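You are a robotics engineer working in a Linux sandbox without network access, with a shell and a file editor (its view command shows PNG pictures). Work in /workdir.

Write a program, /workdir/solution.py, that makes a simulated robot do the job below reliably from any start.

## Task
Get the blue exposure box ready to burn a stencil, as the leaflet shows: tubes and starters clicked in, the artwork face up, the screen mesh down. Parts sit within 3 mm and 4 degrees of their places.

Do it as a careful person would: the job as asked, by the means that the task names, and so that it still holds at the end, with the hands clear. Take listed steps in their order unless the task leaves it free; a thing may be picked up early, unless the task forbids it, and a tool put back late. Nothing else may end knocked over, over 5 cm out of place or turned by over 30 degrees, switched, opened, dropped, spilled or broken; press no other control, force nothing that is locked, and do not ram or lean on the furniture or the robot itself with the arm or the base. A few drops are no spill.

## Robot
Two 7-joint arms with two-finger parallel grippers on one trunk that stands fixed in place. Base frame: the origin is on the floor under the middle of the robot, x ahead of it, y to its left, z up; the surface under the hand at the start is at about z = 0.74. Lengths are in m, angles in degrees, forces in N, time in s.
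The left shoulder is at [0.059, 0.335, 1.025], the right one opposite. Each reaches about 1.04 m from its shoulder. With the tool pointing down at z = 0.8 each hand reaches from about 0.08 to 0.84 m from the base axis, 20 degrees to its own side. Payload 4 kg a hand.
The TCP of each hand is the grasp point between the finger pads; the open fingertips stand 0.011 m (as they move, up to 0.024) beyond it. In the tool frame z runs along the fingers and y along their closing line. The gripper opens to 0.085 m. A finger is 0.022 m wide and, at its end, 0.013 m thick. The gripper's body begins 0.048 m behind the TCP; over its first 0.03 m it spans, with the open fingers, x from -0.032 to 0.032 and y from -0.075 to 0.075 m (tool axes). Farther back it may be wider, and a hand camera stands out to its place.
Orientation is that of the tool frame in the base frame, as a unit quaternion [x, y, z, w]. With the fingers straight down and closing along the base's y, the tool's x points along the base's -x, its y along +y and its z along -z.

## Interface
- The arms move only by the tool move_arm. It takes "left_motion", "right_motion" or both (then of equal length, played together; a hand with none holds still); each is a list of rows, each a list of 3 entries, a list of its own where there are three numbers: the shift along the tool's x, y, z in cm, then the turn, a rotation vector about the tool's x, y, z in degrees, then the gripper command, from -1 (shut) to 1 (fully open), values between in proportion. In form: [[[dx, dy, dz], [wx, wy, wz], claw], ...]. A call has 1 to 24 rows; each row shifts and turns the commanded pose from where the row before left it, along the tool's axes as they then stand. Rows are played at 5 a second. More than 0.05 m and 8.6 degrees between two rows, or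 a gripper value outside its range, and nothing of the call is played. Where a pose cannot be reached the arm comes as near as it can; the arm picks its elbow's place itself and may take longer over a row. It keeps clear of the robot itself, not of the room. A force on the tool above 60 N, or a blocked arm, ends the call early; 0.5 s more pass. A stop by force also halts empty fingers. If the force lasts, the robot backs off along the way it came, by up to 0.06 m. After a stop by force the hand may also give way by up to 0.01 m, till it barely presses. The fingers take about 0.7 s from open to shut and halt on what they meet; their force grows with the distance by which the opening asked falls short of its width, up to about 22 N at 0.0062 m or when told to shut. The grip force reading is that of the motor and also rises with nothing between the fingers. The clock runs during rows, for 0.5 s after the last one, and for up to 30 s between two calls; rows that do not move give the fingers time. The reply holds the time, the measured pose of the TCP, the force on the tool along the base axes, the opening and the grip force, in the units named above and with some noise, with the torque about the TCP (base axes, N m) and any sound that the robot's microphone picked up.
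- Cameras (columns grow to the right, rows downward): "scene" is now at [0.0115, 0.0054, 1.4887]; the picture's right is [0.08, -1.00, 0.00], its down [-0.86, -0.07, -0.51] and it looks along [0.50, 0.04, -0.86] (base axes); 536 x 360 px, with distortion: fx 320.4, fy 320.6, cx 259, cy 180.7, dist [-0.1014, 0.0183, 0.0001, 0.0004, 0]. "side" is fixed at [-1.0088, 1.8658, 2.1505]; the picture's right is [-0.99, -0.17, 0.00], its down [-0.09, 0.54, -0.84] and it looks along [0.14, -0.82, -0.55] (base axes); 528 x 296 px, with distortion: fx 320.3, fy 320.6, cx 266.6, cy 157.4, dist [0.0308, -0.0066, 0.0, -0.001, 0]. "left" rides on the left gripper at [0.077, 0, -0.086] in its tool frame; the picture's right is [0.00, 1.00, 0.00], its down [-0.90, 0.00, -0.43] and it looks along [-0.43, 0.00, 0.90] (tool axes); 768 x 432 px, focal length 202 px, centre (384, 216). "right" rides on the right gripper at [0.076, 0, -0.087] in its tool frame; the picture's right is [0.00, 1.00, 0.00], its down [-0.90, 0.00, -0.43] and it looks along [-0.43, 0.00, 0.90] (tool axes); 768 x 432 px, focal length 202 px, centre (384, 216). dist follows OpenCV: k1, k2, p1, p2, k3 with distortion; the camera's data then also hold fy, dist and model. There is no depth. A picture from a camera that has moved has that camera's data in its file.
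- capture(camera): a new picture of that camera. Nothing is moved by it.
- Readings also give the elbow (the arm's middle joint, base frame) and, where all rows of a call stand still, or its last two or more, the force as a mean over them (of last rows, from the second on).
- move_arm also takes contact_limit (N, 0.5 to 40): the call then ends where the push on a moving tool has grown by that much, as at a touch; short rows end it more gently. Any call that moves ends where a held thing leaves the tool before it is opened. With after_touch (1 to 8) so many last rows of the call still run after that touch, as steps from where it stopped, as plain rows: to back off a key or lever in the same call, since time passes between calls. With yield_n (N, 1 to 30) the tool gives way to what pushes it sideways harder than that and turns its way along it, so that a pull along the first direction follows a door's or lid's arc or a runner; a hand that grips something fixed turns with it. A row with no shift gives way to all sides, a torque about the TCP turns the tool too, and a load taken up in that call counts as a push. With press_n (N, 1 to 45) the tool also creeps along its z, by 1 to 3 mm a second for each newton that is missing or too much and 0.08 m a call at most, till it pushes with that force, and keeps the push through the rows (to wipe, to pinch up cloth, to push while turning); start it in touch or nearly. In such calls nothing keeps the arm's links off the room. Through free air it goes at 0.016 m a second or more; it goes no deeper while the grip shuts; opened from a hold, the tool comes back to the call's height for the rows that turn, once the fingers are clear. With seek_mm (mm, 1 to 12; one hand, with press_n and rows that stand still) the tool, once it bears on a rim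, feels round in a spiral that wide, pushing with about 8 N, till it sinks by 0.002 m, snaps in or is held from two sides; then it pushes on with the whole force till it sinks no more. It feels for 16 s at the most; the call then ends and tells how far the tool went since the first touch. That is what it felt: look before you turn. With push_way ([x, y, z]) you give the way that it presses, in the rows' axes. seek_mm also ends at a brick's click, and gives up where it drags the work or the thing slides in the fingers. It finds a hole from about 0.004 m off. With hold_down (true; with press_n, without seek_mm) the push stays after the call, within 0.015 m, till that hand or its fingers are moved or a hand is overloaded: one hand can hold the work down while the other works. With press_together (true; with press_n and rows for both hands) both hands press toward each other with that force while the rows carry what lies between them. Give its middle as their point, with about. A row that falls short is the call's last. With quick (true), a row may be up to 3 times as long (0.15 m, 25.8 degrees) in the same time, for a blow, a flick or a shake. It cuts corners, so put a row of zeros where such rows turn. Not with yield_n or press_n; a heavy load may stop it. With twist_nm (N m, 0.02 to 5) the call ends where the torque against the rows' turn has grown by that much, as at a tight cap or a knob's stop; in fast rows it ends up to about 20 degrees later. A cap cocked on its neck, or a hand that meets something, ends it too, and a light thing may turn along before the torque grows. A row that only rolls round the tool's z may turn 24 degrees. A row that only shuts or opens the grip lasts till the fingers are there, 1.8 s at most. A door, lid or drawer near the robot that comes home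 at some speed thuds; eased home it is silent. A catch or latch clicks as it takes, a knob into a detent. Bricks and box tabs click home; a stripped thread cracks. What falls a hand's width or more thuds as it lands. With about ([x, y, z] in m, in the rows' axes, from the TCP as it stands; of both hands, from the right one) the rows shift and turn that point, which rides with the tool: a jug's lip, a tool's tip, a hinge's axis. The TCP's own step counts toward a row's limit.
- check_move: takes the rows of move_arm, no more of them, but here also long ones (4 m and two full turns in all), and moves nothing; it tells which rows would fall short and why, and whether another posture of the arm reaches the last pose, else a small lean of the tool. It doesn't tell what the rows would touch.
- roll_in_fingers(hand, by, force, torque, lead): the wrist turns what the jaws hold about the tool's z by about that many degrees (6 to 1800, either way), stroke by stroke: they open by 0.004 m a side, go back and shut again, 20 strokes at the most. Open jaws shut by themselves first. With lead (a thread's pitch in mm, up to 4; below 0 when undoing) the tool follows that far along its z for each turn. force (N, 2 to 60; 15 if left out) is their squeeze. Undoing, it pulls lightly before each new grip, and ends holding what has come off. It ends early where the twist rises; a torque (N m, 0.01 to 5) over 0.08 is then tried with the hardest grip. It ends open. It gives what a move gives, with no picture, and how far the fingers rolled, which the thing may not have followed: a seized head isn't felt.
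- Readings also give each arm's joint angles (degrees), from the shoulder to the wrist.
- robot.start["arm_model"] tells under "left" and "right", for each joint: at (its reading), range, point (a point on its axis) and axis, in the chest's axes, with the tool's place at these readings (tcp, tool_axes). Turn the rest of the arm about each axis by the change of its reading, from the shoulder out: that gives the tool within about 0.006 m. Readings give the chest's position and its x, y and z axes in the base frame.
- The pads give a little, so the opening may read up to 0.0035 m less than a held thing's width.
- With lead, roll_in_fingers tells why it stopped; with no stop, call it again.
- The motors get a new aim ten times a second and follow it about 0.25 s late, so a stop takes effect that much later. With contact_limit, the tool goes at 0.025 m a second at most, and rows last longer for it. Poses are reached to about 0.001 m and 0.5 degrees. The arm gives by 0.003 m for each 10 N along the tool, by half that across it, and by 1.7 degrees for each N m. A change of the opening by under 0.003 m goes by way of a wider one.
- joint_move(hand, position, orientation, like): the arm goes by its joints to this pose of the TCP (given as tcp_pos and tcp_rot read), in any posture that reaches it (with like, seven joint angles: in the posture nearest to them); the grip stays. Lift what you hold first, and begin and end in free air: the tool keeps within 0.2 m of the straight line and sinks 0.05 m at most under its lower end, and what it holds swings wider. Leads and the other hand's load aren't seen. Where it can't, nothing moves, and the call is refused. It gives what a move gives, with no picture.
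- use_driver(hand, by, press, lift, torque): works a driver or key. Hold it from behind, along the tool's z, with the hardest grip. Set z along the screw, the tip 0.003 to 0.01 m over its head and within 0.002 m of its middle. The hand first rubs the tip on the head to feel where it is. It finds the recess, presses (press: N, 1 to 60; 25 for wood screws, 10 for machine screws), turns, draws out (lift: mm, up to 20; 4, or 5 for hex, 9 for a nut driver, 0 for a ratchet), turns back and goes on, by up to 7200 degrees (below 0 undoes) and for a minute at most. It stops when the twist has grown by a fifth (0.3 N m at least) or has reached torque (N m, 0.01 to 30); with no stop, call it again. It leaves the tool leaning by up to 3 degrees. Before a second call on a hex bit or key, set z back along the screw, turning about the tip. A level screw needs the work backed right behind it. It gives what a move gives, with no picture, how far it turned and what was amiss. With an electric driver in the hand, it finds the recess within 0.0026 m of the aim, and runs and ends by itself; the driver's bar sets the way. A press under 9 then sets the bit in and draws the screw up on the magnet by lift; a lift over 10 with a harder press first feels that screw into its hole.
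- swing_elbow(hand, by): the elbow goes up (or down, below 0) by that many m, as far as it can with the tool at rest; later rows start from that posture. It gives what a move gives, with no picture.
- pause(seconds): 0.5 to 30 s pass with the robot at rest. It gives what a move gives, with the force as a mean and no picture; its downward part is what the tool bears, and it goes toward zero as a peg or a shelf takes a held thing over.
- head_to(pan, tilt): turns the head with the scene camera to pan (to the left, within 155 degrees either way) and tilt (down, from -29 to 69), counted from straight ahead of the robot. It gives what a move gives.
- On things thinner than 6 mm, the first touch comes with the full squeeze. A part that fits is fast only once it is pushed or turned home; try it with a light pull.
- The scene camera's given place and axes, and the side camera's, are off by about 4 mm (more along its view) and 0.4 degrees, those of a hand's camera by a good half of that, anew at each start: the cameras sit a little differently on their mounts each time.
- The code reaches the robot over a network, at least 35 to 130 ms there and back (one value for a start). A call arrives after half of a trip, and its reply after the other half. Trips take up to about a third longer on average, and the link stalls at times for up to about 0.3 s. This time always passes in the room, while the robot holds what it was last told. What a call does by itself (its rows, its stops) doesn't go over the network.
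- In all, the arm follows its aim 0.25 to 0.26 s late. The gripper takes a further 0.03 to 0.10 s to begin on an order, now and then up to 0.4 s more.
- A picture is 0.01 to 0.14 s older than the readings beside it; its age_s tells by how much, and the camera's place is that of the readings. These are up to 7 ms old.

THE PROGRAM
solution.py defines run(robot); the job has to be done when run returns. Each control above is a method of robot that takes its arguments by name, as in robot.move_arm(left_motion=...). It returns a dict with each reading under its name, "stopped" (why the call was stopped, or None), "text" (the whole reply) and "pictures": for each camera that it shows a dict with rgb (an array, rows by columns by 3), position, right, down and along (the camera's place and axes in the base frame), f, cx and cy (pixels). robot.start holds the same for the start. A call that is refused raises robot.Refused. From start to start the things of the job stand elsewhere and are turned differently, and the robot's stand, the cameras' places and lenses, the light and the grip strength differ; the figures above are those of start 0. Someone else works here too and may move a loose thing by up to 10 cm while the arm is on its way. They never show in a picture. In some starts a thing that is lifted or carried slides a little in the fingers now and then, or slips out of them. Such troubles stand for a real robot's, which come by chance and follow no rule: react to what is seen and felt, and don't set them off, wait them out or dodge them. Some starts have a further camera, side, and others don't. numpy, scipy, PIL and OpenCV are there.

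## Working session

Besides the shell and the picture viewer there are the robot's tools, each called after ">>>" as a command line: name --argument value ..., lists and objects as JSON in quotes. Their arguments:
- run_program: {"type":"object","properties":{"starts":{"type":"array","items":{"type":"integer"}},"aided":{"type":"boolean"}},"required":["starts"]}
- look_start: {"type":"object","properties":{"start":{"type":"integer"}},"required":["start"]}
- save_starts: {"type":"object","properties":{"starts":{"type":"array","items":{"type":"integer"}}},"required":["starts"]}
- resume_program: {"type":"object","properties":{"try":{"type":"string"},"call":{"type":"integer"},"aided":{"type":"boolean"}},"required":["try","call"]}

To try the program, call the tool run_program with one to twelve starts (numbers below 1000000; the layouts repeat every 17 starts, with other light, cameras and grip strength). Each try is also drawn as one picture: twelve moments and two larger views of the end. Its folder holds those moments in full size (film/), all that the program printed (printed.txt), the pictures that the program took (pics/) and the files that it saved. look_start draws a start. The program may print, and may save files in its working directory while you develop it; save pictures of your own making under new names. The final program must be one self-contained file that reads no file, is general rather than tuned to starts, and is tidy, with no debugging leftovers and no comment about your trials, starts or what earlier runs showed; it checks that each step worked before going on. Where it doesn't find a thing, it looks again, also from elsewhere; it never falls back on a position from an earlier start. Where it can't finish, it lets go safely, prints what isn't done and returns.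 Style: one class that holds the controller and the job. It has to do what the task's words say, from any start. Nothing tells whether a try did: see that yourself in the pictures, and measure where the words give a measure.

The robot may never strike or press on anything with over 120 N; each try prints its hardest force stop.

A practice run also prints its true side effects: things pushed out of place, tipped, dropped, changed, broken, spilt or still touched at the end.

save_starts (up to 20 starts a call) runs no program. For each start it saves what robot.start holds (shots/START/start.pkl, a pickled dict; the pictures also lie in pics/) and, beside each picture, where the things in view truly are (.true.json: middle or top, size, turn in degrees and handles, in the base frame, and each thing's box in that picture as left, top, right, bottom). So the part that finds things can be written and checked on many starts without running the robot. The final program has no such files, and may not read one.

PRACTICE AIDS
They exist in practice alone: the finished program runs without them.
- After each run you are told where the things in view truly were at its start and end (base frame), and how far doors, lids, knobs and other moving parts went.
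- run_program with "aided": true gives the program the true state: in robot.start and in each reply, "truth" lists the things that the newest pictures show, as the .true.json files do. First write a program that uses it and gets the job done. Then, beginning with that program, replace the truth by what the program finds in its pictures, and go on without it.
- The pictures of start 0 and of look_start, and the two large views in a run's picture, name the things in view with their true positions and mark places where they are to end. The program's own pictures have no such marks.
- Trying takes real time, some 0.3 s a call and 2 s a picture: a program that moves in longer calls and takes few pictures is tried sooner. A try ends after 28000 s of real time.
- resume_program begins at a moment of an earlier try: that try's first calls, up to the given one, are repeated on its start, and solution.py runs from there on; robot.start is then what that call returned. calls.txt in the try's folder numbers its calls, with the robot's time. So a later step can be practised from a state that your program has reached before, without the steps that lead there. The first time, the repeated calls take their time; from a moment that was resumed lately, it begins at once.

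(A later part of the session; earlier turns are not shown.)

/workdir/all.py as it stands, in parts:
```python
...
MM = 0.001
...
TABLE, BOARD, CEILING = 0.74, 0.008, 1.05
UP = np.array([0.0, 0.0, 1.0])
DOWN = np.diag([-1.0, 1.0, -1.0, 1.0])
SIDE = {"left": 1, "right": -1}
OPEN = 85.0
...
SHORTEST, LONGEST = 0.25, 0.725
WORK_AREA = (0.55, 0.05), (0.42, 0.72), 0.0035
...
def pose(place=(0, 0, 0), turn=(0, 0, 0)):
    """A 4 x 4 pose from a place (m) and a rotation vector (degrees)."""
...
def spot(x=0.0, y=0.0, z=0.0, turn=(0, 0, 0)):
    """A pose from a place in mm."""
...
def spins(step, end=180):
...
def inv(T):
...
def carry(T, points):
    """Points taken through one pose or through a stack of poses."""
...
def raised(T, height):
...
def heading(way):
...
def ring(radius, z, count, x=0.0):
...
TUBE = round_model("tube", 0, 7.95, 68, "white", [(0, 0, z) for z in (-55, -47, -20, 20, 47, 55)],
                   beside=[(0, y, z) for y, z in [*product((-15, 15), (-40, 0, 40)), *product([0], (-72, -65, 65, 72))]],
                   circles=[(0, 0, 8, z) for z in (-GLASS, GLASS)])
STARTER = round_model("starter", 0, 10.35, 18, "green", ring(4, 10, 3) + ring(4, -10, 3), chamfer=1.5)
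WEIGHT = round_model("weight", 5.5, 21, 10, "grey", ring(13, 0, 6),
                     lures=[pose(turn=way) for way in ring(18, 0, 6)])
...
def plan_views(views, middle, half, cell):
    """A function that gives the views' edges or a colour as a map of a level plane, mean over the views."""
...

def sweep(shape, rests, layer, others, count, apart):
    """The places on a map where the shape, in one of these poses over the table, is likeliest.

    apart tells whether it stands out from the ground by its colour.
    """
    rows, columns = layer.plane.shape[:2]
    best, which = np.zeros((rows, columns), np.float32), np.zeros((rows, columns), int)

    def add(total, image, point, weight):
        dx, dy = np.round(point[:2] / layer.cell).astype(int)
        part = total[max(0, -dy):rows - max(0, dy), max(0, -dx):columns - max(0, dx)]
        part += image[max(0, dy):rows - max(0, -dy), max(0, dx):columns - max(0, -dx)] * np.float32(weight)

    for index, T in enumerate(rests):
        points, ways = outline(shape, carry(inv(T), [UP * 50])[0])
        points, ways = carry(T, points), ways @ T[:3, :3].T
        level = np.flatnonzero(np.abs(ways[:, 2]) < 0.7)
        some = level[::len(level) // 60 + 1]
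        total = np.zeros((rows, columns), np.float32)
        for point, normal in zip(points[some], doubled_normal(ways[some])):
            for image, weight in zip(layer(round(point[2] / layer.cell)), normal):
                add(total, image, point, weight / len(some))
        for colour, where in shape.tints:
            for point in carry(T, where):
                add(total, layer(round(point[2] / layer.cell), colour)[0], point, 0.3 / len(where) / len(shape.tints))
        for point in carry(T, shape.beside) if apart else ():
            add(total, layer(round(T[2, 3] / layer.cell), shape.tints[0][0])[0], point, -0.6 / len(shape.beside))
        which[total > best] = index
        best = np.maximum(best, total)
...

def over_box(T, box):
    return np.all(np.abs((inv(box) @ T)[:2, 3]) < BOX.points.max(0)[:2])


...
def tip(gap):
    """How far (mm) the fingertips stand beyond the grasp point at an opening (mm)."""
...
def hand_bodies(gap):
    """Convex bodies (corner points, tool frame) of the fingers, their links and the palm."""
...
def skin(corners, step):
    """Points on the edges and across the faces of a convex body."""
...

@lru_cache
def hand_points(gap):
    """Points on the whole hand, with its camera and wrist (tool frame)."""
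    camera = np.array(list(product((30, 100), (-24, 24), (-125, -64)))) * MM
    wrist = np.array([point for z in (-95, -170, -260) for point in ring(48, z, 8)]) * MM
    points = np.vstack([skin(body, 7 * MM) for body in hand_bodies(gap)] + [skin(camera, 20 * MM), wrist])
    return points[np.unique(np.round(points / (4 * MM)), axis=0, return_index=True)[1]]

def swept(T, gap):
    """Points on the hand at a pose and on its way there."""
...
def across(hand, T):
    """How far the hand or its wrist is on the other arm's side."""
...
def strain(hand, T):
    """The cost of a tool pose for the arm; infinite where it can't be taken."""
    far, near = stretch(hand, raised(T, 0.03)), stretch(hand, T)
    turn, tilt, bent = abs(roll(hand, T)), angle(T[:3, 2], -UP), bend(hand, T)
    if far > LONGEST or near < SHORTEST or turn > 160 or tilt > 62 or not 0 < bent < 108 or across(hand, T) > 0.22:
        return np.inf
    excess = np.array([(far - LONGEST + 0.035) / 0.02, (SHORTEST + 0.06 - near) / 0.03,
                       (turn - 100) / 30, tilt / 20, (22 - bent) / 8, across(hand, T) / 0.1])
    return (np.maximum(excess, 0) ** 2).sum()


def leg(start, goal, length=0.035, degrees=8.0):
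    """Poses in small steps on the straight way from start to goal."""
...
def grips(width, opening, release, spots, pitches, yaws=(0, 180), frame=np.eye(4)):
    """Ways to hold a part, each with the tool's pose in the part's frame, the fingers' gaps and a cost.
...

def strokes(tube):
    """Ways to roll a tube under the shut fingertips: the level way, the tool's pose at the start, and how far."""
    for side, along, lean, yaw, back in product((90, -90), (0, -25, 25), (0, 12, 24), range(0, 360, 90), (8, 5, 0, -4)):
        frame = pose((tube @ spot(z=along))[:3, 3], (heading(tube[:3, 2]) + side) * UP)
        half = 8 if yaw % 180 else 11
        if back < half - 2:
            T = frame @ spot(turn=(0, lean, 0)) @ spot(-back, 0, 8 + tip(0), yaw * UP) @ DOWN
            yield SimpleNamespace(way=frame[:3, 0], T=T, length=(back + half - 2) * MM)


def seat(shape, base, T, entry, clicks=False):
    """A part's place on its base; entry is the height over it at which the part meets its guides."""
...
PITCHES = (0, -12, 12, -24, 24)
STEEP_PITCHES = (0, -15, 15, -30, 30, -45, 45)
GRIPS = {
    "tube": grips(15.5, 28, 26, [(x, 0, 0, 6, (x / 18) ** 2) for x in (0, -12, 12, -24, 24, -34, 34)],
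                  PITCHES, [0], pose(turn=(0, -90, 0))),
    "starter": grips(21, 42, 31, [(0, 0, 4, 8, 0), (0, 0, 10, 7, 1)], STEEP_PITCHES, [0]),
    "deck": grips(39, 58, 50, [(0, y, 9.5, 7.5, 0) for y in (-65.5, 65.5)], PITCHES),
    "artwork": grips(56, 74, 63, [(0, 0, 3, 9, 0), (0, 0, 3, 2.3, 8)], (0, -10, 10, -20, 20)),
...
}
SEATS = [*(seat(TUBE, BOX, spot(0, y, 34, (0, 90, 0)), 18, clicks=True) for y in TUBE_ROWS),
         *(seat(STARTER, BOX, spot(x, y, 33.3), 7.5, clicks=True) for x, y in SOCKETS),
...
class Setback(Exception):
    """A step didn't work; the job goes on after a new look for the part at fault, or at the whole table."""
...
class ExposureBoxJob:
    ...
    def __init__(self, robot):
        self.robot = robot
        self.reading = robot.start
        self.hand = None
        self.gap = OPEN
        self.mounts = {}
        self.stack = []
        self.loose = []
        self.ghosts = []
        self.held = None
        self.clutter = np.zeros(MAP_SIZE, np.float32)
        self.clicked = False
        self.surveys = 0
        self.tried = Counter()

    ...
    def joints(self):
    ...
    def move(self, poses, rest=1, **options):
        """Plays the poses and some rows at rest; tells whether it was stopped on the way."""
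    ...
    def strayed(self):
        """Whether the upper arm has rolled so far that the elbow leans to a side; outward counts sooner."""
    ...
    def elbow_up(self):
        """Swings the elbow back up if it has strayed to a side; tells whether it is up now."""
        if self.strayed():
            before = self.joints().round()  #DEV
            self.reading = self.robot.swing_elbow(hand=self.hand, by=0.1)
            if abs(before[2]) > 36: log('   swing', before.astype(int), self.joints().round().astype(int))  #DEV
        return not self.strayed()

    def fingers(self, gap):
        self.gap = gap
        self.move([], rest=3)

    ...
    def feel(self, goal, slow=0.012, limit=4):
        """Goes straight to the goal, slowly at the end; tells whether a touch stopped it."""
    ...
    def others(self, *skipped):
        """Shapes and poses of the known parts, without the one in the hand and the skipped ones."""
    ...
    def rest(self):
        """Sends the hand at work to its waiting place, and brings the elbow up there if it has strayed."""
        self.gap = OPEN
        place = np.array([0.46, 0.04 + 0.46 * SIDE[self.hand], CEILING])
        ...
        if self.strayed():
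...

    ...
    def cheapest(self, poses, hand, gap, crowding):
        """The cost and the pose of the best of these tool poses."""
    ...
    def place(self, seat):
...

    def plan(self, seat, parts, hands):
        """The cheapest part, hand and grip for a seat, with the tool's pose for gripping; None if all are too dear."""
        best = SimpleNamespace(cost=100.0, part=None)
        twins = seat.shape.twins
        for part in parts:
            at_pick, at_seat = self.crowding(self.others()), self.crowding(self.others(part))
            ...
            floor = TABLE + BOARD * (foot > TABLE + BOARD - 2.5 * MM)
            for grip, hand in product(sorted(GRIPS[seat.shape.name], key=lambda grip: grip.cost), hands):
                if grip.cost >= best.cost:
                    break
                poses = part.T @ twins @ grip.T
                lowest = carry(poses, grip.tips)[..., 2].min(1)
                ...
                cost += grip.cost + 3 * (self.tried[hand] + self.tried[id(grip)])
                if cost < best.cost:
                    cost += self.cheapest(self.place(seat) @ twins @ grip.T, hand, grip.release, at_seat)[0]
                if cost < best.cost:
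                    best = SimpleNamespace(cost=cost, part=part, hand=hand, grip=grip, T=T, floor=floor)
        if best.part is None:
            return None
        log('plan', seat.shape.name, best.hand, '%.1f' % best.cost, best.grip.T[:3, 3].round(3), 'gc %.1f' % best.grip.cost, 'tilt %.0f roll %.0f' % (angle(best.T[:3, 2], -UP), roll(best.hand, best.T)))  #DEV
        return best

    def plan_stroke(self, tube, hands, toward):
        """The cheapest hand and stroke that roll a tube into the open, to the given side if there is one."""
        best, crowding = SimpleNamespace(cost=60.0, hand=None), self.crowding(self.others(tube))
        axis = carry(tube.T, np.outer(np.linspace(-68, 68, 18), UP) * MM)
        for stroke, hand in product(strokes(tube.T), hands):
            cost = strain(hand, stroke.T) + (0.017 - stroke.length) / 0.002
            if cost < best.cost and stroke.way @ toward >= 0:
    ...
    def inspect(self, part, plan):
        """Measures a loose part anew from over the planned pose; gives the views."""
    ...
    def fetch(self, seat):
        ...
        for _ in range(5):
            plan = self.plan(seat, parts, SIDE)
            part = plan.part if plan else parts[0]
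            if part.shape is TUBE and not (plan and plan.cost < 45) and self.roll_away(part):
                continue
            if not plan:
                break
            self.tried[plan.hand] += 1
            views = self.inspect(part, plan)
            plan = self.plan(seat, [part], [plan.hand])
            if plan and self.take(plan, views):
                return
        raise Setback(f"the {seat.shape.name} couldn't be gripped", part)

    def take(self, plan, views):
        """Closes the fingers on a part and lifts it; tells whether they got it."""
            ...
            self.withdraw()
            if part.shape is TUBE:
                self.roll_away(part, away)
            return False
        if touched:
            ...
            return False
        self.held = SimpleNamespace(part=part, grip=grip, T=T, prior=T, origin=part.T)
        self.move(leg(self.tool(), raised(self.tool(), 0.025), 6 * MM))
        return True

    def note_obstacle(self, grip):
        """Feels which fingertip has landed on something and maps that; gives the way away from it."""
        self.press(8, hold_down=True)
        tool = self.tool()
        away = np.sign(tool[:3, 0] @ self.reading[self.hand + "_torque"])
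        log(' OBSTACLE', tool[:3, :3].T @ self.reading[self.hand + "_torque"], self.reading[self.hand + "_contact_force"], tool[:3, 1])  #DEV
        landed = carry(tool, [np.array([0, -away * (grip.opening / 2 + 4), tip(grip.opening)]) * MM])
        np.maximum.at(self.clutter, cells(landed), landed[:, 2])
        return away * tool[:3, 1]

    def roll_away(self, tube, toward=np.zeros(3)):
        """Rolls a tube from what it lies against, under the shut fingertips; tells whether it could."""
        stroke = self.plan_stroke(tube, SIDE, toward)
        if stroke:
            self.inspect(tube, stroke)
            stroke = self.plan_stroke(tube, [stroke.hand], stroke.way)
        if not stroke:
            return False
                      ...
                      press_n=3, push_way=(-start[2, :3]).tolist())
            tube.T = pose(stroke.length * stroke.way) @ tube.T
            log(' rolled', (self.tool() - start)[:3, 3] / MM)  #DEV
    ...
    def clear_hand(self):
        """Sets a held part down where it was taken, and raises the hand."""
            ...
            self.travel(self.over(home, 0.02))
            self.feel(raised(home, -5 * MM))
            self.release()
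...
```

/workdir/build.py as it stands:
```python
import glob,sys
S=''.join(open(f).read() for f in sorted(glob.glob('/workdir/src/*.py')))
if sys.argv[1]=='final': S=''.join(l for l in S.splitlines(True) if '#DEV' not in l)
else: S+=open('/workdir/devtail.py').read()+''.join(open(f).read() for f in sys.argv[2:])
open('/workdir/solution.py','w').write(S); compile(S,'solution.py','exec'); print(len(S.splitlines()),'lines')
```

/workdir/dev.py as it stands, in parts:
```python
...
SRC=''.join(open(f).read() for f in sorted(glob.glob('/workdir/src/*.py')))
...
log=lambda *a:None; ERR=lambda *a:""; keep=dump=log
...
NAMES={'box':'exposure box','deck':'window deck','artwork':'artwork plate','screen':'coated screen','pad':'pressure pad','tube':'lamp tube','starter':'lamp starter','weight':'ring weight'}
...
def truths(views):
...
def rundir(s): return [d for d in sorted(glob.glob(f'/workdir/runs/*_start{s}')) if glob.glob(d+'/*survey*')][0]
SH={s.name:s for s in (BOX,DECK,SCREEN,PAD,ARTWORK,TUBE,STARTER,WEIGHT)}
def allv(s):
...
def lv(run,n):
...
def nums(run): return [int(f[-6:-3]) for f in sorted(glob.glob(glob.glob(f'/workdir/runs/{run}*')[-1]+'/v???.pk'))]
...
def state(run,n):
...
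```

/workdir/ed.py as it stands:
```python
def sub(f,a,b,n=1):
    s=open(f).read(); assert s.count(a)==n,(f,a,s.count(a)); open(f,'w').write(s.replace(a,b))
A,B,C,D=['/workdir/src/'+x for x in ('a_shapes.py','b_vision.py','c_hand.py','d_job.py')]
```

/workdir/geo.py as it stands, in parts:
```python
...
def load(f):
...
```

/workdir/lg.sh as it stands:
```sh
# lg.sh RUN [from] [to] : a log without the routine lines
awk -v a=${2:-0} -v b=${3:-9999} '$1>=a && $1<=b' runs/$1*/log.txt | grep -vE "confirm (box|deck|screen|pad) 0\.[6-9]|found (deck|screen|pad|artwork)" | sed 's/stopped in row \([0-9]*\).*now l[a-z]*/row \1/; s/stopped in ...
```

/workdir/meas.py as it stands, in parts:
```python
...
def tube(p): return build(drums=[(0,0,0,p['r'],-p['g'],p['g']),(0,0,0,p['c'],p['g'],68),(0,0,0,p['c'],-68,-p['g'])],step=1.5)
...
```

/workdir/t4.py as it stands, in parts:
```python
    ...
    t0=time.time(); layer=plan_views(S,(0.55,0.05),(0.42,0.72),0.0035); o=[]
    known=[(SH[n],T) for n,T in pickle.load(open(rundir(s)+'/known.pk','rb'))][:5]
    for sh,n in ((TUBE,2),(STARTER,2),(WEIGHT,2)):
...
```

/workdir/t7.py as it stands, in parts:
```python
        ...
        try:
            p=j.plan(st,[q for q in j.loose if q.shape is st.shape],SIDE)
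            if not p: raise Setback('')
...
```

View /workdir/v/a.png

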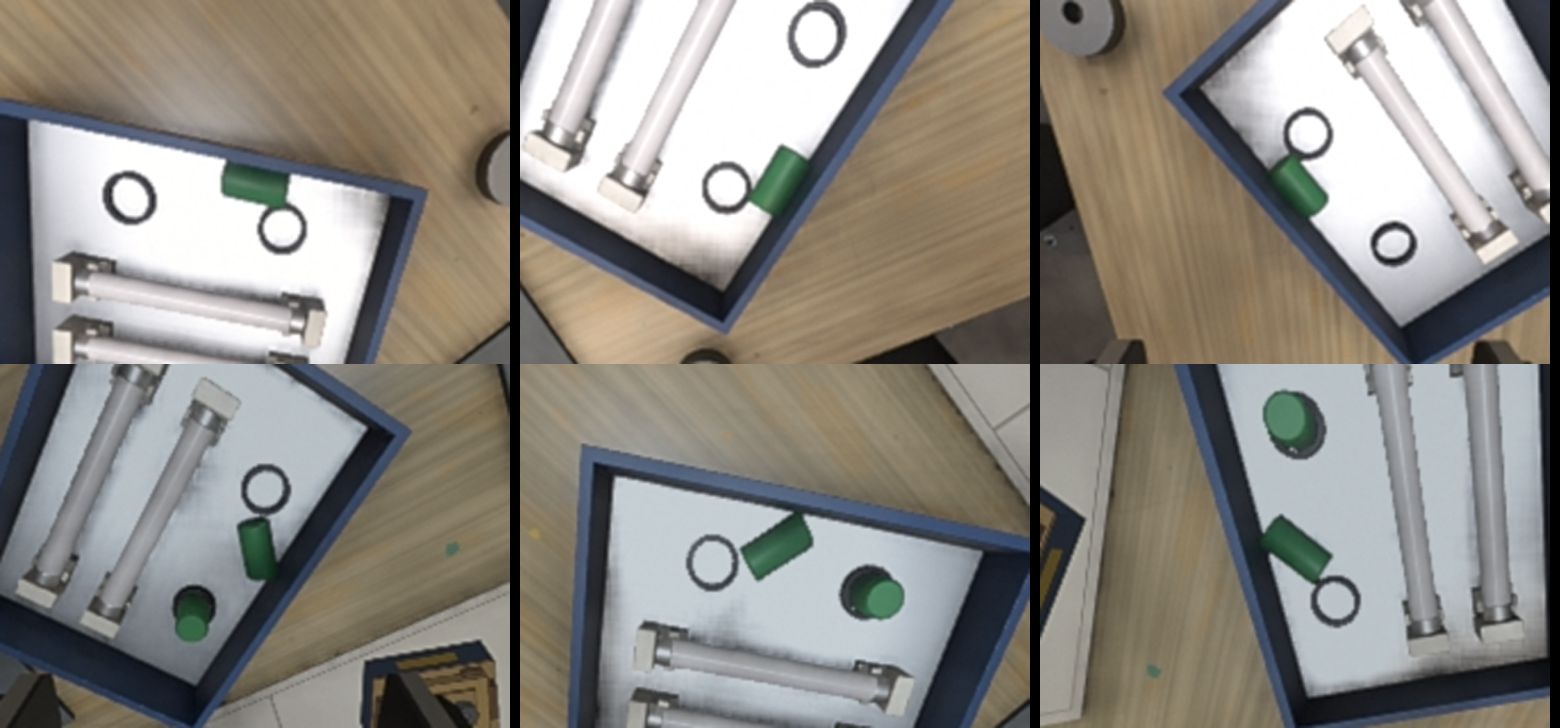

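```bash
cd /workdir; rm -rf src_024; cp -r src src_024; cat > e4.py <<'E'
from ed import *
# 1: camera and palm over the table
sub(C,'''@lru_cache
def hand_points(gap):
    """Points on the whole hand, with its camera and wrist (tool frame)."""
    camera = np.array(list(product((30, 100), (-24, 24), (-125, -64)))) * MM
    wrist = np.array([point for z in (-95, -170, -260) for point in ring(48, z, 8)]) * MM
    points = np.vstack([skin(body, 7 * MM) for body in hand_bodies(gap)] + [skin(camera, 20 * MM), wrist])
''','''CAMERA = np.array(list(product((30, 100), (-24, 24), (-125, -64)))) * MM
BULK = np.vstack([CAMERA, *hand_bodies(OPEN)[6:]])


@lru_cache
def hand_points(gap):
    """Points on the whole hand, with its camera and wrist (tool frame)."""
    wrist = np.array([point for z in (-95, -170, -260) for point in ring(48, z, 8)]) * MM
    points = np.vstack([skin(body, 7 * MM) for body in hand_bodies(gap)] + [skin(CAMERA, 20 * MM), wrist])
''')
sub(C,'''    if far > LONGEST or near < SHORTEST or turn > 160 or tilt > 62 or not 0 < bent < 108 or across(hand, T) > 0.22:
        return np.inf
''','''    if (far > LONGEST or near < SHORTEST or turn > 160 or tilt > 62 or not 0 < bent < 108
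            or across(hand, T) > 0.22 or carry(T, BULK)[:, 2].min() < TABLE + BOARD + 0.01):
        return np.inf
''')
# 3A
sub(C,'''STEEP_PITCHES = (0, -15, 15, -30, 30, -45, 45)
''','''STEEP_PITCHES = (0, -15, 15, -30, 30, -45, 45)
LYING = pose(turn=(0, -90, 0))
''')
sub(C,"PITCHES, [0], pose(turn=(0, -90, 0))),","PITCHES, [0], LYING),")
sub(C,'''SEATS = [*(seat(TUBE''','''# further grips for a part that has fallen over, good only for laying it somewhere else
ODD_GRIPS = {
    "starter": (grips(21, 31, 31, [(x, 0, 0, 5, (x / 8) ** 2) for x in (0, -7, 7, -14, 14)], PITCHES, [0], LYING)
                + grips(36, 48, 48, [(0, y, 0, 3, (y / 4) ** 2) for y in (0, -6, 6)], [0], [90], LYING)),
    "weight": grips(20, 34, 34, [(0, 0, 12, 8, 0)], [0], [90], LYING),
}
SEATS = [*(seat(TUBE''')
sub(D,'''    def plan(self, seat, parts, hands):
        """The cheapest part, hand and grip for a seat, with the tool's pose for gripping; None if all are too dear."""
        best = SimpleNamespace(cost=100.0, part=None)
        twins = seat.shape.twins
''','''    def plan(self, parts, hands, seat):
        """The cheapest part, hand and grip, for a seat if one is given; None if all are too dear."""
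        best, shape = SimpleNamespace(cost=100.0, part=None), parts[0].shape
        ways = GRIPS[shape.name] + ([] if seat else ODD_GRIPS.get(shape.name, []))
''')
sub(D,"product(sorted(GRIPS[seat.shape.name], key=lambda grip: grip.cost), hands)","product(sorted(ways, key=lambda grip: grip.cost), hands)")
sub(D,"poses = part.T @ twins @ grip.T","poses = part.T @ shape.twins @ grip.T")
sub(D,'''                if cost < best.cost:
                    cost += self.cheapest(self.place(seat) @ twins @ grip.T, hand, grip.release, at_seat)[0]
                if cost < best.cost:
                    best = SimpleNamespace(cost=cost, part=part, hand=hand, grip=grip, T=T, floor=floor)
''','''                if seat and cost < best.cost:
                    cost += self.cheapest(self.place(seat) @ shape.twins @ grip.T, hand, grip.release, at_seat)[0]
                if cost < best.cost:
                    best = SimpleNamespace(cost=cost, part=part, hand=hand, grip=grip, T=T, floor=floor, seat=seat)
''')
sub(D,"log('plan', seat.shape.name,","log('plan' if seat else 'PLAN ASIDE', shape.name,")
sub(D,'''            plan = self.plan(seat, parts, SIDE)
''','''            plan = self.plan(parts, SIDE, seat)
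''')
sub(D,'''            if not plan:
                break
            self.tried[plan.hand] += 1
            views = self.inspect(part, plan)
            plan = self.plan(seat, [part], [plan.hand])
            if plan and self.take(plan, views):
                return
''','''            plan = plan or self.plan([part], SIDE, None)
            if not plan:
                break
            self.tried[plan.hand] += 1
            views = self.inspect(part, plan)
            plan = self.plan([part], [plan.hand], plan.seat)
            if plan and self.take(plan, views):
                if plan.seat:
                    return
                self.lay_aside()
''')
sub(D,'''        self.held = SimpleNamespace(part=part, grip=grip, T=T, prior=T, origin=part.T)
        self.move(leg(self.tool(), raised(self.tool(), 0.025), 6 * MM))
        return True
''','''        self.held = SimpleNamespace(part=part, grip=grip, T=T, prior=T, origin=part.T)
        self.vacated.append(part.T[:2, 3])
        self.move(leg(self.tool(), raised(self.tool(), 0.025), 6 * MM))
        return True

    def lay_aside(self):
        """Lays the held part down where there is most room, at one of the places that parts were taken from."""
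        held, crowding = self.held, self.crowding(self.others())
        points = held.part.shape.points
        lying = pose([*-held.origin[:2, 3], TABLE + BOARD - carry(held.origin, points)[:, 2].min()]) @ held.origin

        def cost(T):
            tool = T @ inv(held.T)
            return strain(self.hand, tool) + crowding(np.vstack([swept(tool, OPEN), carry(T, points)]))

        held.origin = min((pose([*place, 0]) @ turn @ lying for place in self.vacated for turn in spins(20, 360)), key=cost)
        log('ASIDE', held.origin[:3, 3], '%.1f' % cost(held.origin))  #DEV
        self.clear_hand()
''')
sub(D,"            self.feel(raised(home, -5 * MM))","            self.feel(raised(home, -BOARD - 3 * MM), slow=0.025)")
sub(D,"        self.ghosts = []\n","        self.ghosts = []\n        self.vacated = []\n")
# 2
sub(D,'''        if self.strayed():
            self.reading = self.robot.joint_move(
                hand=self.hand, position=self.reading[self.hand + "_tcp_pos"],
                orientation=self.reading[self.hand + "_tcp_rot"], like=[-17, 14, 0, 90, 0, 76, 70])
            log('joint_move', self.joints().round())  #DEV
''','''        self.unwind()
''')
sub(D,'''    def fingers(self, gap):''','''    def unwind(self):
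        """Changes to the posture with the elbow up where a swing doesn't get it there; the hand must be high."""
        if not self.elbow_up():
            with suppress(self.robot.Refused):
                self.reading = self.robot.joint_move(
                    hand=self.hand, position=self.reading[self.hand + "_tcp_pos"],
                    orientation=self.reading[self.hand + "_tcp_rot"], like=[-17, 14, 0, 90, 0, 76, self.joints()[6]])
            log('joint_move', self.joints().round())  #DEV

    def fingers(self, gap):''')
sub(D,'''            self.reading = self.robot.swing_elbow(hand=self.hand, by=0.1)
            self.rest()
''','''            self.reading = self.robot.swing_elbow(hand=self.hand, by=0.1)
            self.unwind()
            self.rest()
''')
sub(D,'''"""Sends the hand at work to its waiting place, and brings the elbow up there if it has strayed."""''','''"""Sends the hand at work to its waiting place."""''')
sub('t7.py',"j.plan(st,[q for q in j.loose if q.shape is st.shape],SIDE)","j.plan([q for q in j.loose if q.shape is st.shape],SIDE,st)")
E
python e4.py
cat > q16.py <<'E'
from dev import *
def L(*a): print(*a)
for run,after in (('024_start70',178),('024_start74',418)):
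    st=max(int(f[-6:-3]) for f in glob.glob(f'runs/{run}/s*.pk') if int(f[-6:-3])>after); job=state(run,st)
    ps=[p for p in job.loose if p.shape is STARTER and over_box(p.T,job.stack[0].T)]
    t0=time.time(); log=L
    print(run,st,job.plan(ps,SIDE,SEATS[len(job.stack)-1])); p=job.plan(ps,SIDE,None); print(p and (p.grip.width,p.cost),time.time()-t0)
E
python q16.py
grep -h "CHECK starter" runs/024*/log.txt | head -20; grep -h "found starter.* up [-0]\.[0-5]" runs/024*/log.txt -l
```

```text
024_start70 300 None
(36, np.float64(8.213961481908662)) 35.59645438194275
024_start74 474 None
None 38.68491530418396
366 CHECK starter 1.0 mm 2.2 deg [-0.8 -0.5 -0.2] [-0.8 -0.5] True
416 CHECK starter 0.9 mm 1.7 deg [-0.4 -0.3 -0.8] [-0.4 -0.3] True
277 CHECK starter 1.4 mm 0.0 deg [-0.5  0.  -1.3] [-0.5  0. ] True
325 CHECK starter 1.3 mm 1.6 deg [-0.8 -0.2 -1.1] [-0.8 -0.2] True
285 CHECK starter 0.6 mm 0.0 deg [ 0.4  0.1 -0.4] [0.4 0.1] True
459 CHECK starter 4.1 mm 7.1 deg [ 0.7 -2.9  2.8] [ 0.7 -2.9] True
498 CHECK starter 0.2 mm 0.0 deg [ 0.1  0.  -0.1] [0.1 0. ] True
402 CHECK starter 0.5 mm 2.0 deg [ 0.3  0.2 -0.3] [0.3 0.2] True
runs/024_start70/log.txt
runs/024_start73/log.txt
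```

```bash
cd /workdir; cat > e5.py <<'E'
from ed import *
sub(C,'''def strokes(tube):
    """Ways to roll a tube under the shut fingertips: the level way, the tool's pose at the start, and how far."""
    for side, along, lean, yaw, back in product((90, -90), (0, -25, 25), (0, 12, 24), range(0, 360, 90), (8, 5, 0, -4)):
        frame = pose((tube @ spot(z=along))[:3, 3], (heading(tube[:3, 2]) + side) * UP)
        half = 8 if yaw % 180 else 11
        if back < half - 2:
            T = frame @ spot(turn=(0, lean, 0)) @ spot(-back, 0, 8 + tip(0), yaw * UP) @ DOWN
            yield SimpleNamespace(way=frame[:3, 0], T=T, length=(back + half - 2) * MM)
''','''def strokes(shape, T):
    """Ways to roll a lying round part under the shut fingertips: the level way, the tool's first pose, how far."""
    radius, _, end = shape.points.max(0) / MM
    for side, along, lean, yaw, back in product((90, -90), (0, -0.37, 0.37), (0, 12, 24), range(0, 360, 90),
                                                (8, 5, 0, -4)):
        frame = pose((T @ spot(z=along * end))[:3, 3], (heading(T[:3, 2]) + side) * UP)
        half = 8 if yaw % 180 else 11
        if back < half - 2:
            start = frame @ spot(turn=(0, lean, 0)) @ spot(-back, 0, radius + tip(0), yaw * UP) @ DOWN
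            yield SimpleNamespace(way=frame[:3, 0], T=start, length=(back + half - 2) * MM)
''')
sub(D,'''    def plan_stroke(self, tube, hands, toward):
        """The cheapest hand and stroke that roll a tube into the open, to the given side if there is one."""
        best, crowding = SimpleNamespace(cost=60.0, hand=None), self.crowding(self.others(tube))
        axis = carry(tube.T, np.outer(np.linspace(-68, 68, 18), UP) * MM)
        for stroke, hand in product(strokes(tube.T), hands):
''','''    def plan_stroke(self, part, hands, toward):
        """The cheapest hand and stroke that roll a part into the open, to the given side if there is one."""
        if not part.shape.round or abs(part.T[2, 2]) > 0.3:
            return None
        best, crowding = SimpleNamespace(cost=60.0, hand=None), self.crowding(self.others(part))
        axis = carry(part.T, np.outer(np.linspace(-1, 1, 18), UP) * part.shape.points[:, 2].max())
        for stroke, hand in product(strokes(part.shape, part.T), hands):
''')
sub(D,'''            if part.shape is TUBE and not (plan and plan.cost < 45) and self.roll_away(part):
                continue
            plan = plan or self.plan([part], SIDE, None)
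''','''            plan = plan or self.plan([part], SIDE, None)
            if not (plan and plan.cost < 45) and self.roll_away(part):
                continue
''')
sub(D,'''            if part.shape is TUBE:
                self.roll_away(part, away)
''','''            self.roll_away(part, away)
''')
sub(D,'''    def roll_away(self, tube, toward=np.zeros(3)):
        """Rolls a tube from what it lies against, under the shut fingertips; tells whether it could."""
        stroke = self.plan_stroke(tube, SIDE, toward)
        if stroke:
            self.inspect(tube, stroke)
            stroke = self.plan_stroke(tube, [stroke.hand], stroke.way)
''','''    def roll_away(self, part, toward=np.zeros(3)):
        """Rolls a lying round part from what it lies against, under the shut fingertips; tells whether it could."""
        stroke = self.plan_stroke(part, SIDE, toward)
        if stroke:
            self.inspect(part, stroke)
            stroke = self.plan_stroke(part, [stroke.hand], stroke.way)
''')
sub(D,"            tube.T = pose(stroke.length * stroke.way) @ tube.T","            part.T = pose(stroke.length * stroke.way) @ part.T")
E
python e5.py
cat > q16.py <<'E'
from dev import *
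import dev
dev.log=print
for run,after in (('024_start70',178),('024_start74',418)):
    st=max(int(f[-6:-3]) for f in glob.glob(f'runs/{run}/s*.pk') if int(f[-6:-3])>after); job=state(run,st)
    ps=[p for p in job.loose if p.shape is STARTER and over_box(p.T,job.stack[0].T)]
    t0=time.time()
    s=job.plan_stroke(ps[0],SIDE,np.zeros(3)); print(s and job.stack[0].T[:3,:3].T@s.way,time.time()-t0)
    if s:
        ps[0].T=pose(s.length*s.way)@ps[0].T
        p=job.plan(ps,SIDE,None); print(p and (p.grip.width,p.cost),time.time()-t0)
E
python q16.py; python q13.py
```

```text
stroke left 9.7 [0.82 0.57 0.  ] 0.009000000000000001 tilt 24 roll 62
[-0.01  1.    0.  ] 20.271572589874268
PLAN ASIDE starter left 4.0 [-0.02  0.    0.  ] gc 0.0 tilt 9 roll 62
(36, np.float64(4.040400722554926)) 53.08319592475891
stroke left 3.9 [-0.3  -0.95  0.  ] 0.017 tilt 24 roll -80
[-0.67  0.75 -0.  ] 11.089401006698608
PLAN ASIDE starter right 30.6 [-0.02  0.    0.02] gc 2.2 tilt 27 roll -55
(21, np.float64(30.63196112139112)) 36.16063094139099
024_start69 [718, 723, 726] [{'name': 'ring weight', 'centre': [0.454, 0.232, 0.759], 'size': [0.042, 0.042, 0.02], 'yaw': -107.0, 'tilt': 90, 'foot_top_z': [0.732, 0.787]}]
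score 0.65 credit 0.65 colour 1.00 543 [-0.  0.  0.] [-0.96  0.29 -0.02] False
    [63. 36.  2.] [0. 1. 0.] 0.42
    [-3. 99.  2.] [0. 1. 0.] 0.28
    [21. 95.  2.] [0. 1. 0.] 0.19
    [123.  71.   2.] [0. 1. 0.] 0.31
    [-3. 18.  2.] [0.26 0.97 0.  ] 0.31
    [ 32. 102.   2.] [-0.26  0.97  0.  ] 0.21
024_start72 [103, 107, 111] [{'name': 'lamp tube', 'centre': [0.526, 0.074, 0.763], 'size': [0.136, 0.016, 0.016], 'yaw': -121.0, 'tilt': 171, 'foot_top_z': [0.754, 0.772]}]
score 0.66 credit 0.56 colour 1.00 361 [ 0. -0. -0.] [0.51 0.86 0.02] False
    [   8. -164.   10.] [0.91 0.16 0.37] 0.40
    [  22. -182.  -15.] [ 1.   -0.03  0.  ] 0.47
    [ -17. -164.   10.] [-0.91  0.16  0.37] 0.30
    [-49. 130.  10.] [ 0.93 -0.   -0.37] 0.04
    [-77. 126.  10.] [ 0.93 -0.   -0.37] 0.07
    [137. 197.  10.] [ 0.93 -0.   -0.37] 0.07
024_start72 [182, 185, 187] [{'name': 'lamp tube', 'centre': [0.526, 0.074, 0.763], 'size': [0.136, 0.016, 0.016], 'yaw': -121.0, 'tilt': 171, 'foot_top_z': [0.754, 0.772]}]
score 0.00 credit 0.00 colour 1.00 0 [0. 0. 0.] [1. 0. 0.] False
    [  14. -178.   10.] [ 0.93 -0.   -0.37] 0.42
    [  42. -182.   10.] [-0.91  0.16 -0.37] 0.45
    [  -6. -182.   10.] [ 0.93 -0.   -0.37] 0.41
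    [  32. -160.  -15.] [-0.95  0.31  0.  ] 0.23
    [  64. -178.   10.] [-0.91  0.16  0.37] 0.23
    [ 112. -139.  -15.] [0.62 0.79 0.  ] 0.13
```

```bash
cd /workdir; cat > q17.py <<'E'
from dev import *
import dev
old=sweep
src=SRC[SRC.index('def sweep('):SRC.index('def over_box')]
src=src.replace("""        level = np.flatnonzero(np.abs(ways[:, 2]) < 0.7)
""","""        level = np.flatnonzero(np.abs(ways[:, 2]) < 0.7)
        if shape.round:
            apart_ = np.linalg.norm(points[level, None, :2] - points[:, :2], axis=2)
            level = level[~((apart_ < 1.2 * MM) & (points[:, 2] > points[level, None, 2] + 4 * MM)).any(1)]
""")
g=dict(vars(dev)); exec(src,g); new=g['sweep']
run='024_start69'; sh=WEIGHT
ns=nums(run); 
for grp in ([718,723,726],):
    V=[lv(run,n) for n in grp]; c=np.array([0.454,0.232,0.759]); oth=V[0].parts[:V[0].D['nstack']]
    table=plan_views(V,c[:2]+[0.03,-0.02],(0.22,0.22),0.0035)
    for f in (old,new):
      for apart in (0,1):
        sh.beside=np.array(ring(26,0,8)+[(0,0,15),(0,0,-15)])*MM if apart else np.zeros((0,3))
        R=f(sh,sh.tumbled,table,oth,12,True); print([int(np.linalg.norm(T[:3,3]-c)*1000) for T in R])
print([n for n in ns if n>709])
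E
python q17.py; grep -n "weight\|SETBACK" runs/024_start69/log.txt | tail -40 | cut -c1-150
```

```text
[75, 102, 99, 144, 96, 10, 170, 19, 152, 2, 133, 134]
[137, 12, 110, 93, 138, 149, 159, 160, 130, 126, 153, 103]
[2, 92, 96, 86, 16, 140, 132, 166, 103, 85, 92, 151]
[245, 233, 98, 2, 16, 129, 108, 33, 152, 136, 268, 94]
[718, 723, 726, 731, 733, 736, 738, 741, 743, 747, 749, 752, 754, 757, 759, 763, 765, 768, 770, 773, 775, 779, 781, 784, 786, 789, 791, 795, 797, 800, 802, 805, 807, 811, 813, 816, 818, 821, 823, 828, 830, 833, 835, 838, 840, 844, 846, 849, 851, 854, 856, 860, 862, 865, 867, 870, 872, 876, 878, 881, 883, 886, 888, 897, 899, 905, 908, 912, 918, 921, 926, 928, 931, 933, 937, 939, 942, 944, 947, 949, 953, 955, 958, 960, 963, 965, 969, 971, 974, 976, 979, 981, 985, 987, 990, 992, 995, 997]
10: 74 found weight 0.86 [0.55 0.58 0.75] up 1.00 e(-0.6 -0.8 1.0)
11: 74 found weight 0.82 [0.42 0.25 0.76] up 0.94 e(-0.2 -0.9 1.2)
41:130 SETBACK the tube slipped out of the fingers
87:243 SETBACK the tube couldn't be gripped
271:604 plan weight left 2.1 [0.   0.   0.01] gc 0.0 tilt 1 roll 80
274:617  confirm weight 0.86 360 [-0.2 1.0 3.2|-0.1 0.3 -1.1] e(-0.8 -0.5 -0.1)
275:617 plan weight left 5.0 [0.   0.   0.01] gc 0.0 tilt 0 roll 0
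276:620  confirm weight 0.87 538 [-0.0 0.0 -0.1|-0.1 -0.1 0.1] e(-0.8 -0.6 0.0)
279:628 DROPPED weight
281:630 SETBACK the weight slipped out of the fingers
282:645 found weight 0.87 [0.5  0.27 0.76] up 1.00 e(-0.4 -0.4 0.6)
283:645 plan weight left 5.3 [0.   0.   0.02] gc 2.0 tilt 1 roll 45
284:650  confirm weight 0.86 360 [-0.7 0.3 5.3|-0.1 -0.6 -0.4] e(-0.4 -1.0 0.2)
285:650 plan weight left 8.3 [0.   0.   0.02] gc 2.0 tilt 0 roll 28
286:652  confirm weight 0.85 539 [0.0 0.0 -1.0|-0.1 0.2 0.5] e(-0.5 -0.8 0.7)
309:693  confirm weight 0.88 330 [-0.1 -0.1 0.4|-0.0 0.1 -0.9] e(-1.5 -0.3 0.1)
313:693 CHECK weight 0.7 mm 0.0 deg [0.5 0.  0.6] [0.1 0.1] False
314:693 plan weight left 3.0 [0.   0.   0.01] gc 0.0 tilt 20 roll 87
315:699  confirm weight 0.88 354 [1.6 1.0 13.3|-0.6 -0.3 -0.9] e(-0.7 -0.9 0.2)
316:699 plan weight left 6.2 [0.   0.   0.01] gc 0.0 tilt 21 roll 93
317:701  confirm weight 0.91 534 [-0.2 -0.4 0.3|-0.4 -0.5 -1.0] e(-0.9 -1.1 -0.8)
320:709 DROPPED weight
322:711 SETBACK the weight slipped out of the fingers
326:823 SETBACK no weight was found
329:888 found weight 0.64 [0.6  0.27 0.82] up 0.10 e(102.3 2.1 63.7)
330:888 plan weight left 17.2 [0.01 0.   0.02] gc 2.2 tilt 54 roll 100
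331:899  confirm weight 0.10 354 [3.8 4.4 0.2|-0.3 0.3 0.2] e(101.9 2.3 64.0)
332:899 SETBACK the weight isn't where it was
337:1013 SETBACK no weight was found
342:1113 SETBACK no weight was found
```

```bash
cd /workdir; cat > e6.py <<'E'
from ed import *
sub(B,'''        level = np.flatnonzero(np.abs(ways[:, 2]) < 0.7)
''','''        level = np.flatnonzero(np.abs(ways[:, 2]) < 0.7)
        if shape.round:
            rise = points - points[level, None]
            level = level[~((np.linalg.norm(rise[..., :2], axis=2) < 1.2 * MM) & (rise[..., 2] > 4 * MM)).any(1)]
''')
E
python e6.py
cat > t10.py <<'E'
from dev import *
import dev
new=sweep
S=open('src_024/b_vision.py').read(); g=dict(vars(dev)); exec(S[S.index('def sweep('):S.index('def over_box')],g); old=g['sweep']
for s in map(int,sys.argv[1:]):
    V=allv(s); tr=truths(V); S=[v for v in V if 'survey' in v.name][::2]
    layer=plan_views(S,*WORK_AREA); o=[]
    known=[(SH[n],T) for n,T in pickle.load(open(rundir(s)+'/known.pk','rb'))][:5]
    for sh in (TUBE,STARTER,WEIGHT):
        ts=[t for t in tr if t['name']==NAMES[sh.name]]
        o.append('| '+sh.name[:3])
        for f in (old,new):
            R=f(sh,[raised(T,z) for T in sh.rests for z in (0,.008,.016)],layer,known,12,True)
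            rk=[]
            for t in ts:
                d=[np.linalg.norm(T[:3,3]-t['centre'])*1000 for T in R]; i=next((i for i,x in enumerate(d) if x<(16 if sh is TUBE else 9)),None)
                rk.append('X' if i is None else '%d(%.0f)'%(i,d[i]))
            o.append(','.join(rk))
    print(s,*o,flush=True)
E
(python t10.py 17 18 19 20 21 22 23 24 25 > o1.txt &  python t10.py 26 27 28 29 30 31 32 33 > o2.txt; wait); cat o1.txt o2.txt
```

```text
17 | tub 1(4),0(10) 1(5),0(9) | sta 1(1),0(1) 1(1),0(1) | wei 3(1),2(2) 3(1),2(2)
18 | tub 1(8),0(12) 0(2),1(3) | sta 1(1),0(1) 0(1),1(3) | wei 1(1),X 2(3),1(6)
19 | tub 3(9),0(9) 2(9),0(9) | sta 1(2),0(8) 1(2),0(2) | wei X,1(0) 3(2),2(0)
20 | tub 0(4),1(10) 0(4),1(10) | sta 0(3),X 0(3),1(9) | wei 3(1),2(4) 1(1),2(1)
21 | tub 0(8),1(8) 0(1),1(1) | sta 0(2),1(2) 0(2),1(2) | wei X,0(1) 2(7),1(1)
22 | tub 0(12),2(8) 0(3),1(8) | sta 1(3),2(1) 0(3),2(3) | wei 2(1),1(2) 1(1),2(2)
23 | tub 1(2),0(9) 1(2),0(9) | sta 0(3),1(1) 0(3),2(8) | wei 0(1),1(2) 0(1),1(2)
24 | tub 1(12),0(8) 1(4),0(1) | sta 1(2),0(2) 0(2),1(2) | wei 3(3),2(8) 3(1),2(8)
25 | tub 0(9),X 1(9),X | sta 0(1),1(3) 0(1),1(4) | wei 1(4),2(1) 0(6),1(1)
26 | tub X,0(3) 1(2),0(3) | sta 0(2),1(4) 0(2),1(4) | wei 1(1),2(1) 1(1),2(1)
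27 | tub 0(6),1(9) 0(5),1(9) | sta 0(2),1(1) 0(2),1(3) | wei 2(1),0(1) 2(3),1(1)
28 | tub 1(9),0(4) 1(9),0(4) | sta 1(1),0(3) 1(1),0(3) | wei 5(9),1(2) 2(8),3(2)
29 | tub 0(5),2(10) 0(4),1(10) | sta 0(3),1(4) 0(3),2(4) | wei X,0(1) 2(1),1(1)
30 | tub 0(11),1(8) 0(11),1(8) | sta 0(2),1(1) 0(2),1(1) | wei 4(1),1(2) 1(1),2(2)
31 | tub X,1(8) 0(8),1(5) | sta 1(3),0(2) 1(1),0(3) | wei 0(2),1(2) 1(2),2(4)
32 | tub 0(4),1(7) 0(5),1(7) | sta 2(7),0(3) 1(9),0(3) | wei 8(2),0(3) 3(2),0(2)
33 | tub 0(4),1(2) 1(4),0(4) | sta 1(2),0(1) 1(2),0(1) | wei 0(3),1(2) 1(3),2(2)
```

```bash
cd /workdir
cat > extra.py <<'E'

def lost(job, name):
    part = max([p for p in job.loose if p.shape.name == name], key=lambda p: p.T[1, 3])
    job.vacated.append(part.T[:2, 3].copy())
    part.T = pose(job.tool()[:3, 3]) @ pose(-part.T[:3, 3]) @ part.T
    return Setback('lost', part)
E
for r in 69:711 70:180 74:420; do sed -n "$((${r#*:}-3)),$((${r#*:}+1))p" runs/024_start${r%:*}/calls.txt | cut -c1-110; ls runs/024_start${r%:*}/s*.pk | tr '\n' ' ' | sed 's/runs.024_start...//g'; echo; done
```

```text
708 1277.2 s move_arm
709 1279.6 s move_arm
710 1280.7 s pause
711 1282.9 s move_arm
712 1284.5 s move_arm
s074.pk s1013.pk s109.pk s1113.pk s141.pk s256.pk s323.pk s366.pk s416.pk s474.pk s524.pk s566.pk s604.pk s645.pk s693.pk s823.pk s888.pk 
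177 302.3 s capture
178 304.7 s move_arm
179 305.7 s pause
180 307.7 s move_arm
181 309.2 s move_arm
s076.pk s117.pk s158.pk s259.pk s273.pk s287.pk s300.pk 
417 825.6 s move_arm
418 827.3 s move_arm
419 828.4 s pause
420 830.4 s move_arm
421 832.0 s move_arm
s075.pk s107.pk s145.pk s179.pk s272.pk s344.pk s365.pk s402.pk s432.pk s445.pk s460.pk s474.pk 
```

```bash
cd /workdir; python mkres.py "024_start69:711:693:1:lost(job,'weight')" "024_start70:180:158:1:lost(job,'starter')" "024_start74:420:402:1:lost(job,'starter')" && python build.py dev res.py extra.py
```

```text
1707 lines
```

>>> resume_program --try "024_start70" --call 180 --aided true

```text
start 70: the program ran to its end; ended at 447 s after 77 calls; force stops 0; side effects: none; picture: runs/025_start70/film.png
truly, at the start (base frame, m): exposure box middle [0.576, 0.113, 0.771], turned -56.0 degrees; window deck middle [0.718, 0.434, 0.77], turned -6.0 degrees; artwork plate middle [0.462, 0.41, 0.761], turned -90.0 degrees; coated screen middle [0.727, -0.28, 0.767], turned -33.0 degrees; pressure pad middle [0.524, -0.195, 0.775], turned -81.0 degrees; ring weight middle [0.443, 0.595, 0.75], turned -25.0 degrees; ring weight middle [0.393, 0.198, 0.75], turned -171.0 degrees; lamp tube middle [0.562, -0.035, 0.748], turned 10.0 degrees; lamp tube middle [0.48, -0.339, 0.756], turned -79.0 degrees; lamp starter middle [0.412, -0.23, 0.766], turned 101.0 degrees; lamp starter middle [0.412, 0.061, 0.758], turned 80.0 degrees; lamp board middle [0.565, -0.229, 0.75], turned -81.0 degrees; deck board middle [0.562, 0.41, 0.749], turned -90.0 degrees
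truly, at the end (base frame, m): exposure box middle [0.576, 0.113, 0.771], turned -56.0 degrees; window deck middle [0.718, 0.434, 0.77], turned -6.0 degrees; artwork plate middle [0.462, 0.41, 0.761], turned -90.0 degrees; coated screen middle [0.727, -0.28, 0.767], turned -33.0 degrees; pressure pad middle [0.524, -0.195, 0.775], turned -81.0 degrees; ring weight middle [0.443, 0.595, 0.75], turned -25.0 degrees; ring weight middle [0.393, 0.198, 0.75], turned -171.0 degrees; lamp tube middle [0.579, 0.115, 0.774], turned -56.0 degrees; lamp tube middle [0.614, 0.139, 0.774], turned 124.0 degrees; lamp starter middle [0.512, 0.125, 0.773], turned 147.0 degrees; lamp starter middle [0.561, 0.094, 0.766], turned 150.0 degrees; deck board middle [0.562, 0.41, 0.749], turned -90.0 degrees; lamp board middle [0.565, -0.229, 0.75], turned -81.0 degrees; green t-shirt middle [0.598, 0.738, 0.766]
The box is ready.
```

```bash
cd /workdir; W=170 sh lg.sh 025_start70
```

```text
194 plan starter right 2.4 [0.   0.   0.02] gc 0.0 tilt 1 roll -99
206  confirm starter 0.06 256 [-0.1 0.5 0.3|-6.1 -1.0 3.9] e(-6.3 0.2 3.3)
206   NEWEST 0.04 128
206 SETBACK the starter isn't where it was
219 found starter 0.77 [ 0.43 -0.21  0.77] up 1.00 e(0.4 -0.8 3.7)
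219 plan starter right 5.4 [0.   0.   0.02] gc 0.0 tilt 1 roll -85
223  confirm starter 0.80 256 [-0.9 -0.0 2.7|-0.1 1.1 -3.3] e(0.3 0.4 0.5)
223 plan starter right 8.4 [0.   0.   0.02] gc 0.0 tilt 0 roll -15
226  confirm starter 0.81 384 [-0.0 0.0 -0.0|0.0 -0.1 -0.0] e(0.3 0.3 0.4)
230  at grip False [-0.1 -0.0 0.2|-0.2 0.4 0.2]
231  gap 20.7
235   held 0.92 [0.1 0.2 0.0|-0.5 -0.0 -0.1] | 0.92 0.92  46 tp(-1.2 -0.3 -0.1) tilt 0
237   held 0.95 [0.2 -0.0 0.0|-0.3 0.1 -0.0] | 0.94 0.94  44 tp(-0.2 0.3 0.0) tilt 0
240   held 0.85 [0.0 -0.0 0.0|-0.3 0.2 -0.0] | 0.84 0.84  46 tp(-1.0 0.1 -0.1) tilt 0
244  hover [0.0 -0.0 -0.1|-0.2 0.0 -0.4] tilt 0 roll 3
245     > {'cl': 4} heard: snap / row 9 F [0.9, 1.3, 1.0]
245  down True True h -0.4 [-0.0 0.1 -0.1|-0.2 0.4 0.4]
246   held 0.77 [0.0 -0.0 0.0|-0.1 0.1 -0.0] | 0.76 0.77  31 tp(-0.5 -0.3 0.4) tilt 0
246  in seat 0.5 mm 0.1 deg h -0.4
253  confirm starter 0.75 246 [0.0 0.1 -0.0|0.1 0.1 -0.0] e(0.7 0.1 0.4)
253 CHECK starter 0.5 mm 0.0 deg [ 0.3 -0.1 -0.4] [ 0.3 -0.1] True
257 END real 480 s, sim 447.3 elbows (0.3669, 257) (0.3691, 257)
```

```bash
cd /workdir; python mkres.py "024_start69:711:693:1:lost(job,'weight')" "024_start70:180:158:2:lost(job,'starter')" "024_start74:420:402:1:lost(job,'starter')" && python build.py dev res.py extra.py
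```

```text
1707 lines
```

>>> resume_program --try "024_start70" --call 180 --aided true

```text
start 70: the program ran to its end; ended at 524 s after 123 calls; force stops 0; side effects: none; picture: runs/026_start70/film.png
truly, at the start (base frame, m): exposure box middle [0.576, 0.113, 0.771], turned -56.0 degrees; window deck middle [0.718, 0.434, 0.77], turned -6.0 degrees; artwork plate middle [0.462, 0.41, 0.761], turned -90.0 degrees; coated screen middle [0.727, -0.28, 0.767], turned -33.0 degrees; pressure pad middle [0.524, -0.195, 0.775], turned -81.0 degrees; ring weight middle [0.443, 0.595, 0.75], turned -25.0 degrees; ring weight middle [0.393, 0.198, 0.75], turned -171.0 degrees; lamp tube middle [0.562, -0.035, 0.748], turned 10.0 degrees; lamp tube middle [0.48, -0.339, 0.756], turned -79.0 degrees; lamp starter middle [0.412, -0.23, 0.766], turned 101.0 degrees; lamp starter middle [0.412, 0.061, 0.758], turned 80.0 degrees; lamp board middle [0.565, -0.229, 0.75], turned -81.0 degrees; deck board middle [0.562, 0.41, 0.749], turned -90.0 degrees
truly, at the end (base frame, m): exposure box middle [0.576, 0.113, 0.771], turned -56.0 degrees; window deck middle [0.718, 0.434, 0.77], turned -6.0 degrees; artwork plate middle [0.462, 0.41, 0.761], turned -90.0 degrees; coated screen middle [0.727, -0.28, 0.767], turned -33.0 degrees; pressure pad middle [0.524, -0.195, 0.775], turned -81.0 degrees; ring weight middle [0.443, 0.595, 0.75], turned -25.0 degrees; ring weight middle [0.393, 0.198, 0.75], turned -171.0 degrees; lamp tube middle [0.579, 0.115, 0.774], turned -56.0 degrees; lamp tube middle [0.614, 0.139, 0.774], turned 124.0 degrees; lamp starter middle [0.563, 0.05, 0.773], turned 49.0 degrees; lamp starter middle [0.512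, 0.125, 0.773], turned -14.0 degrees; deck board middle [0.562, 0.41, 0.749], turned -90.0 degrees; lamp board middle [0.565, -0.229, 0.75], turned -81.0 degrees; green t-shirt middle [0.598, 0.738, 0.766]
The box is ready.
```

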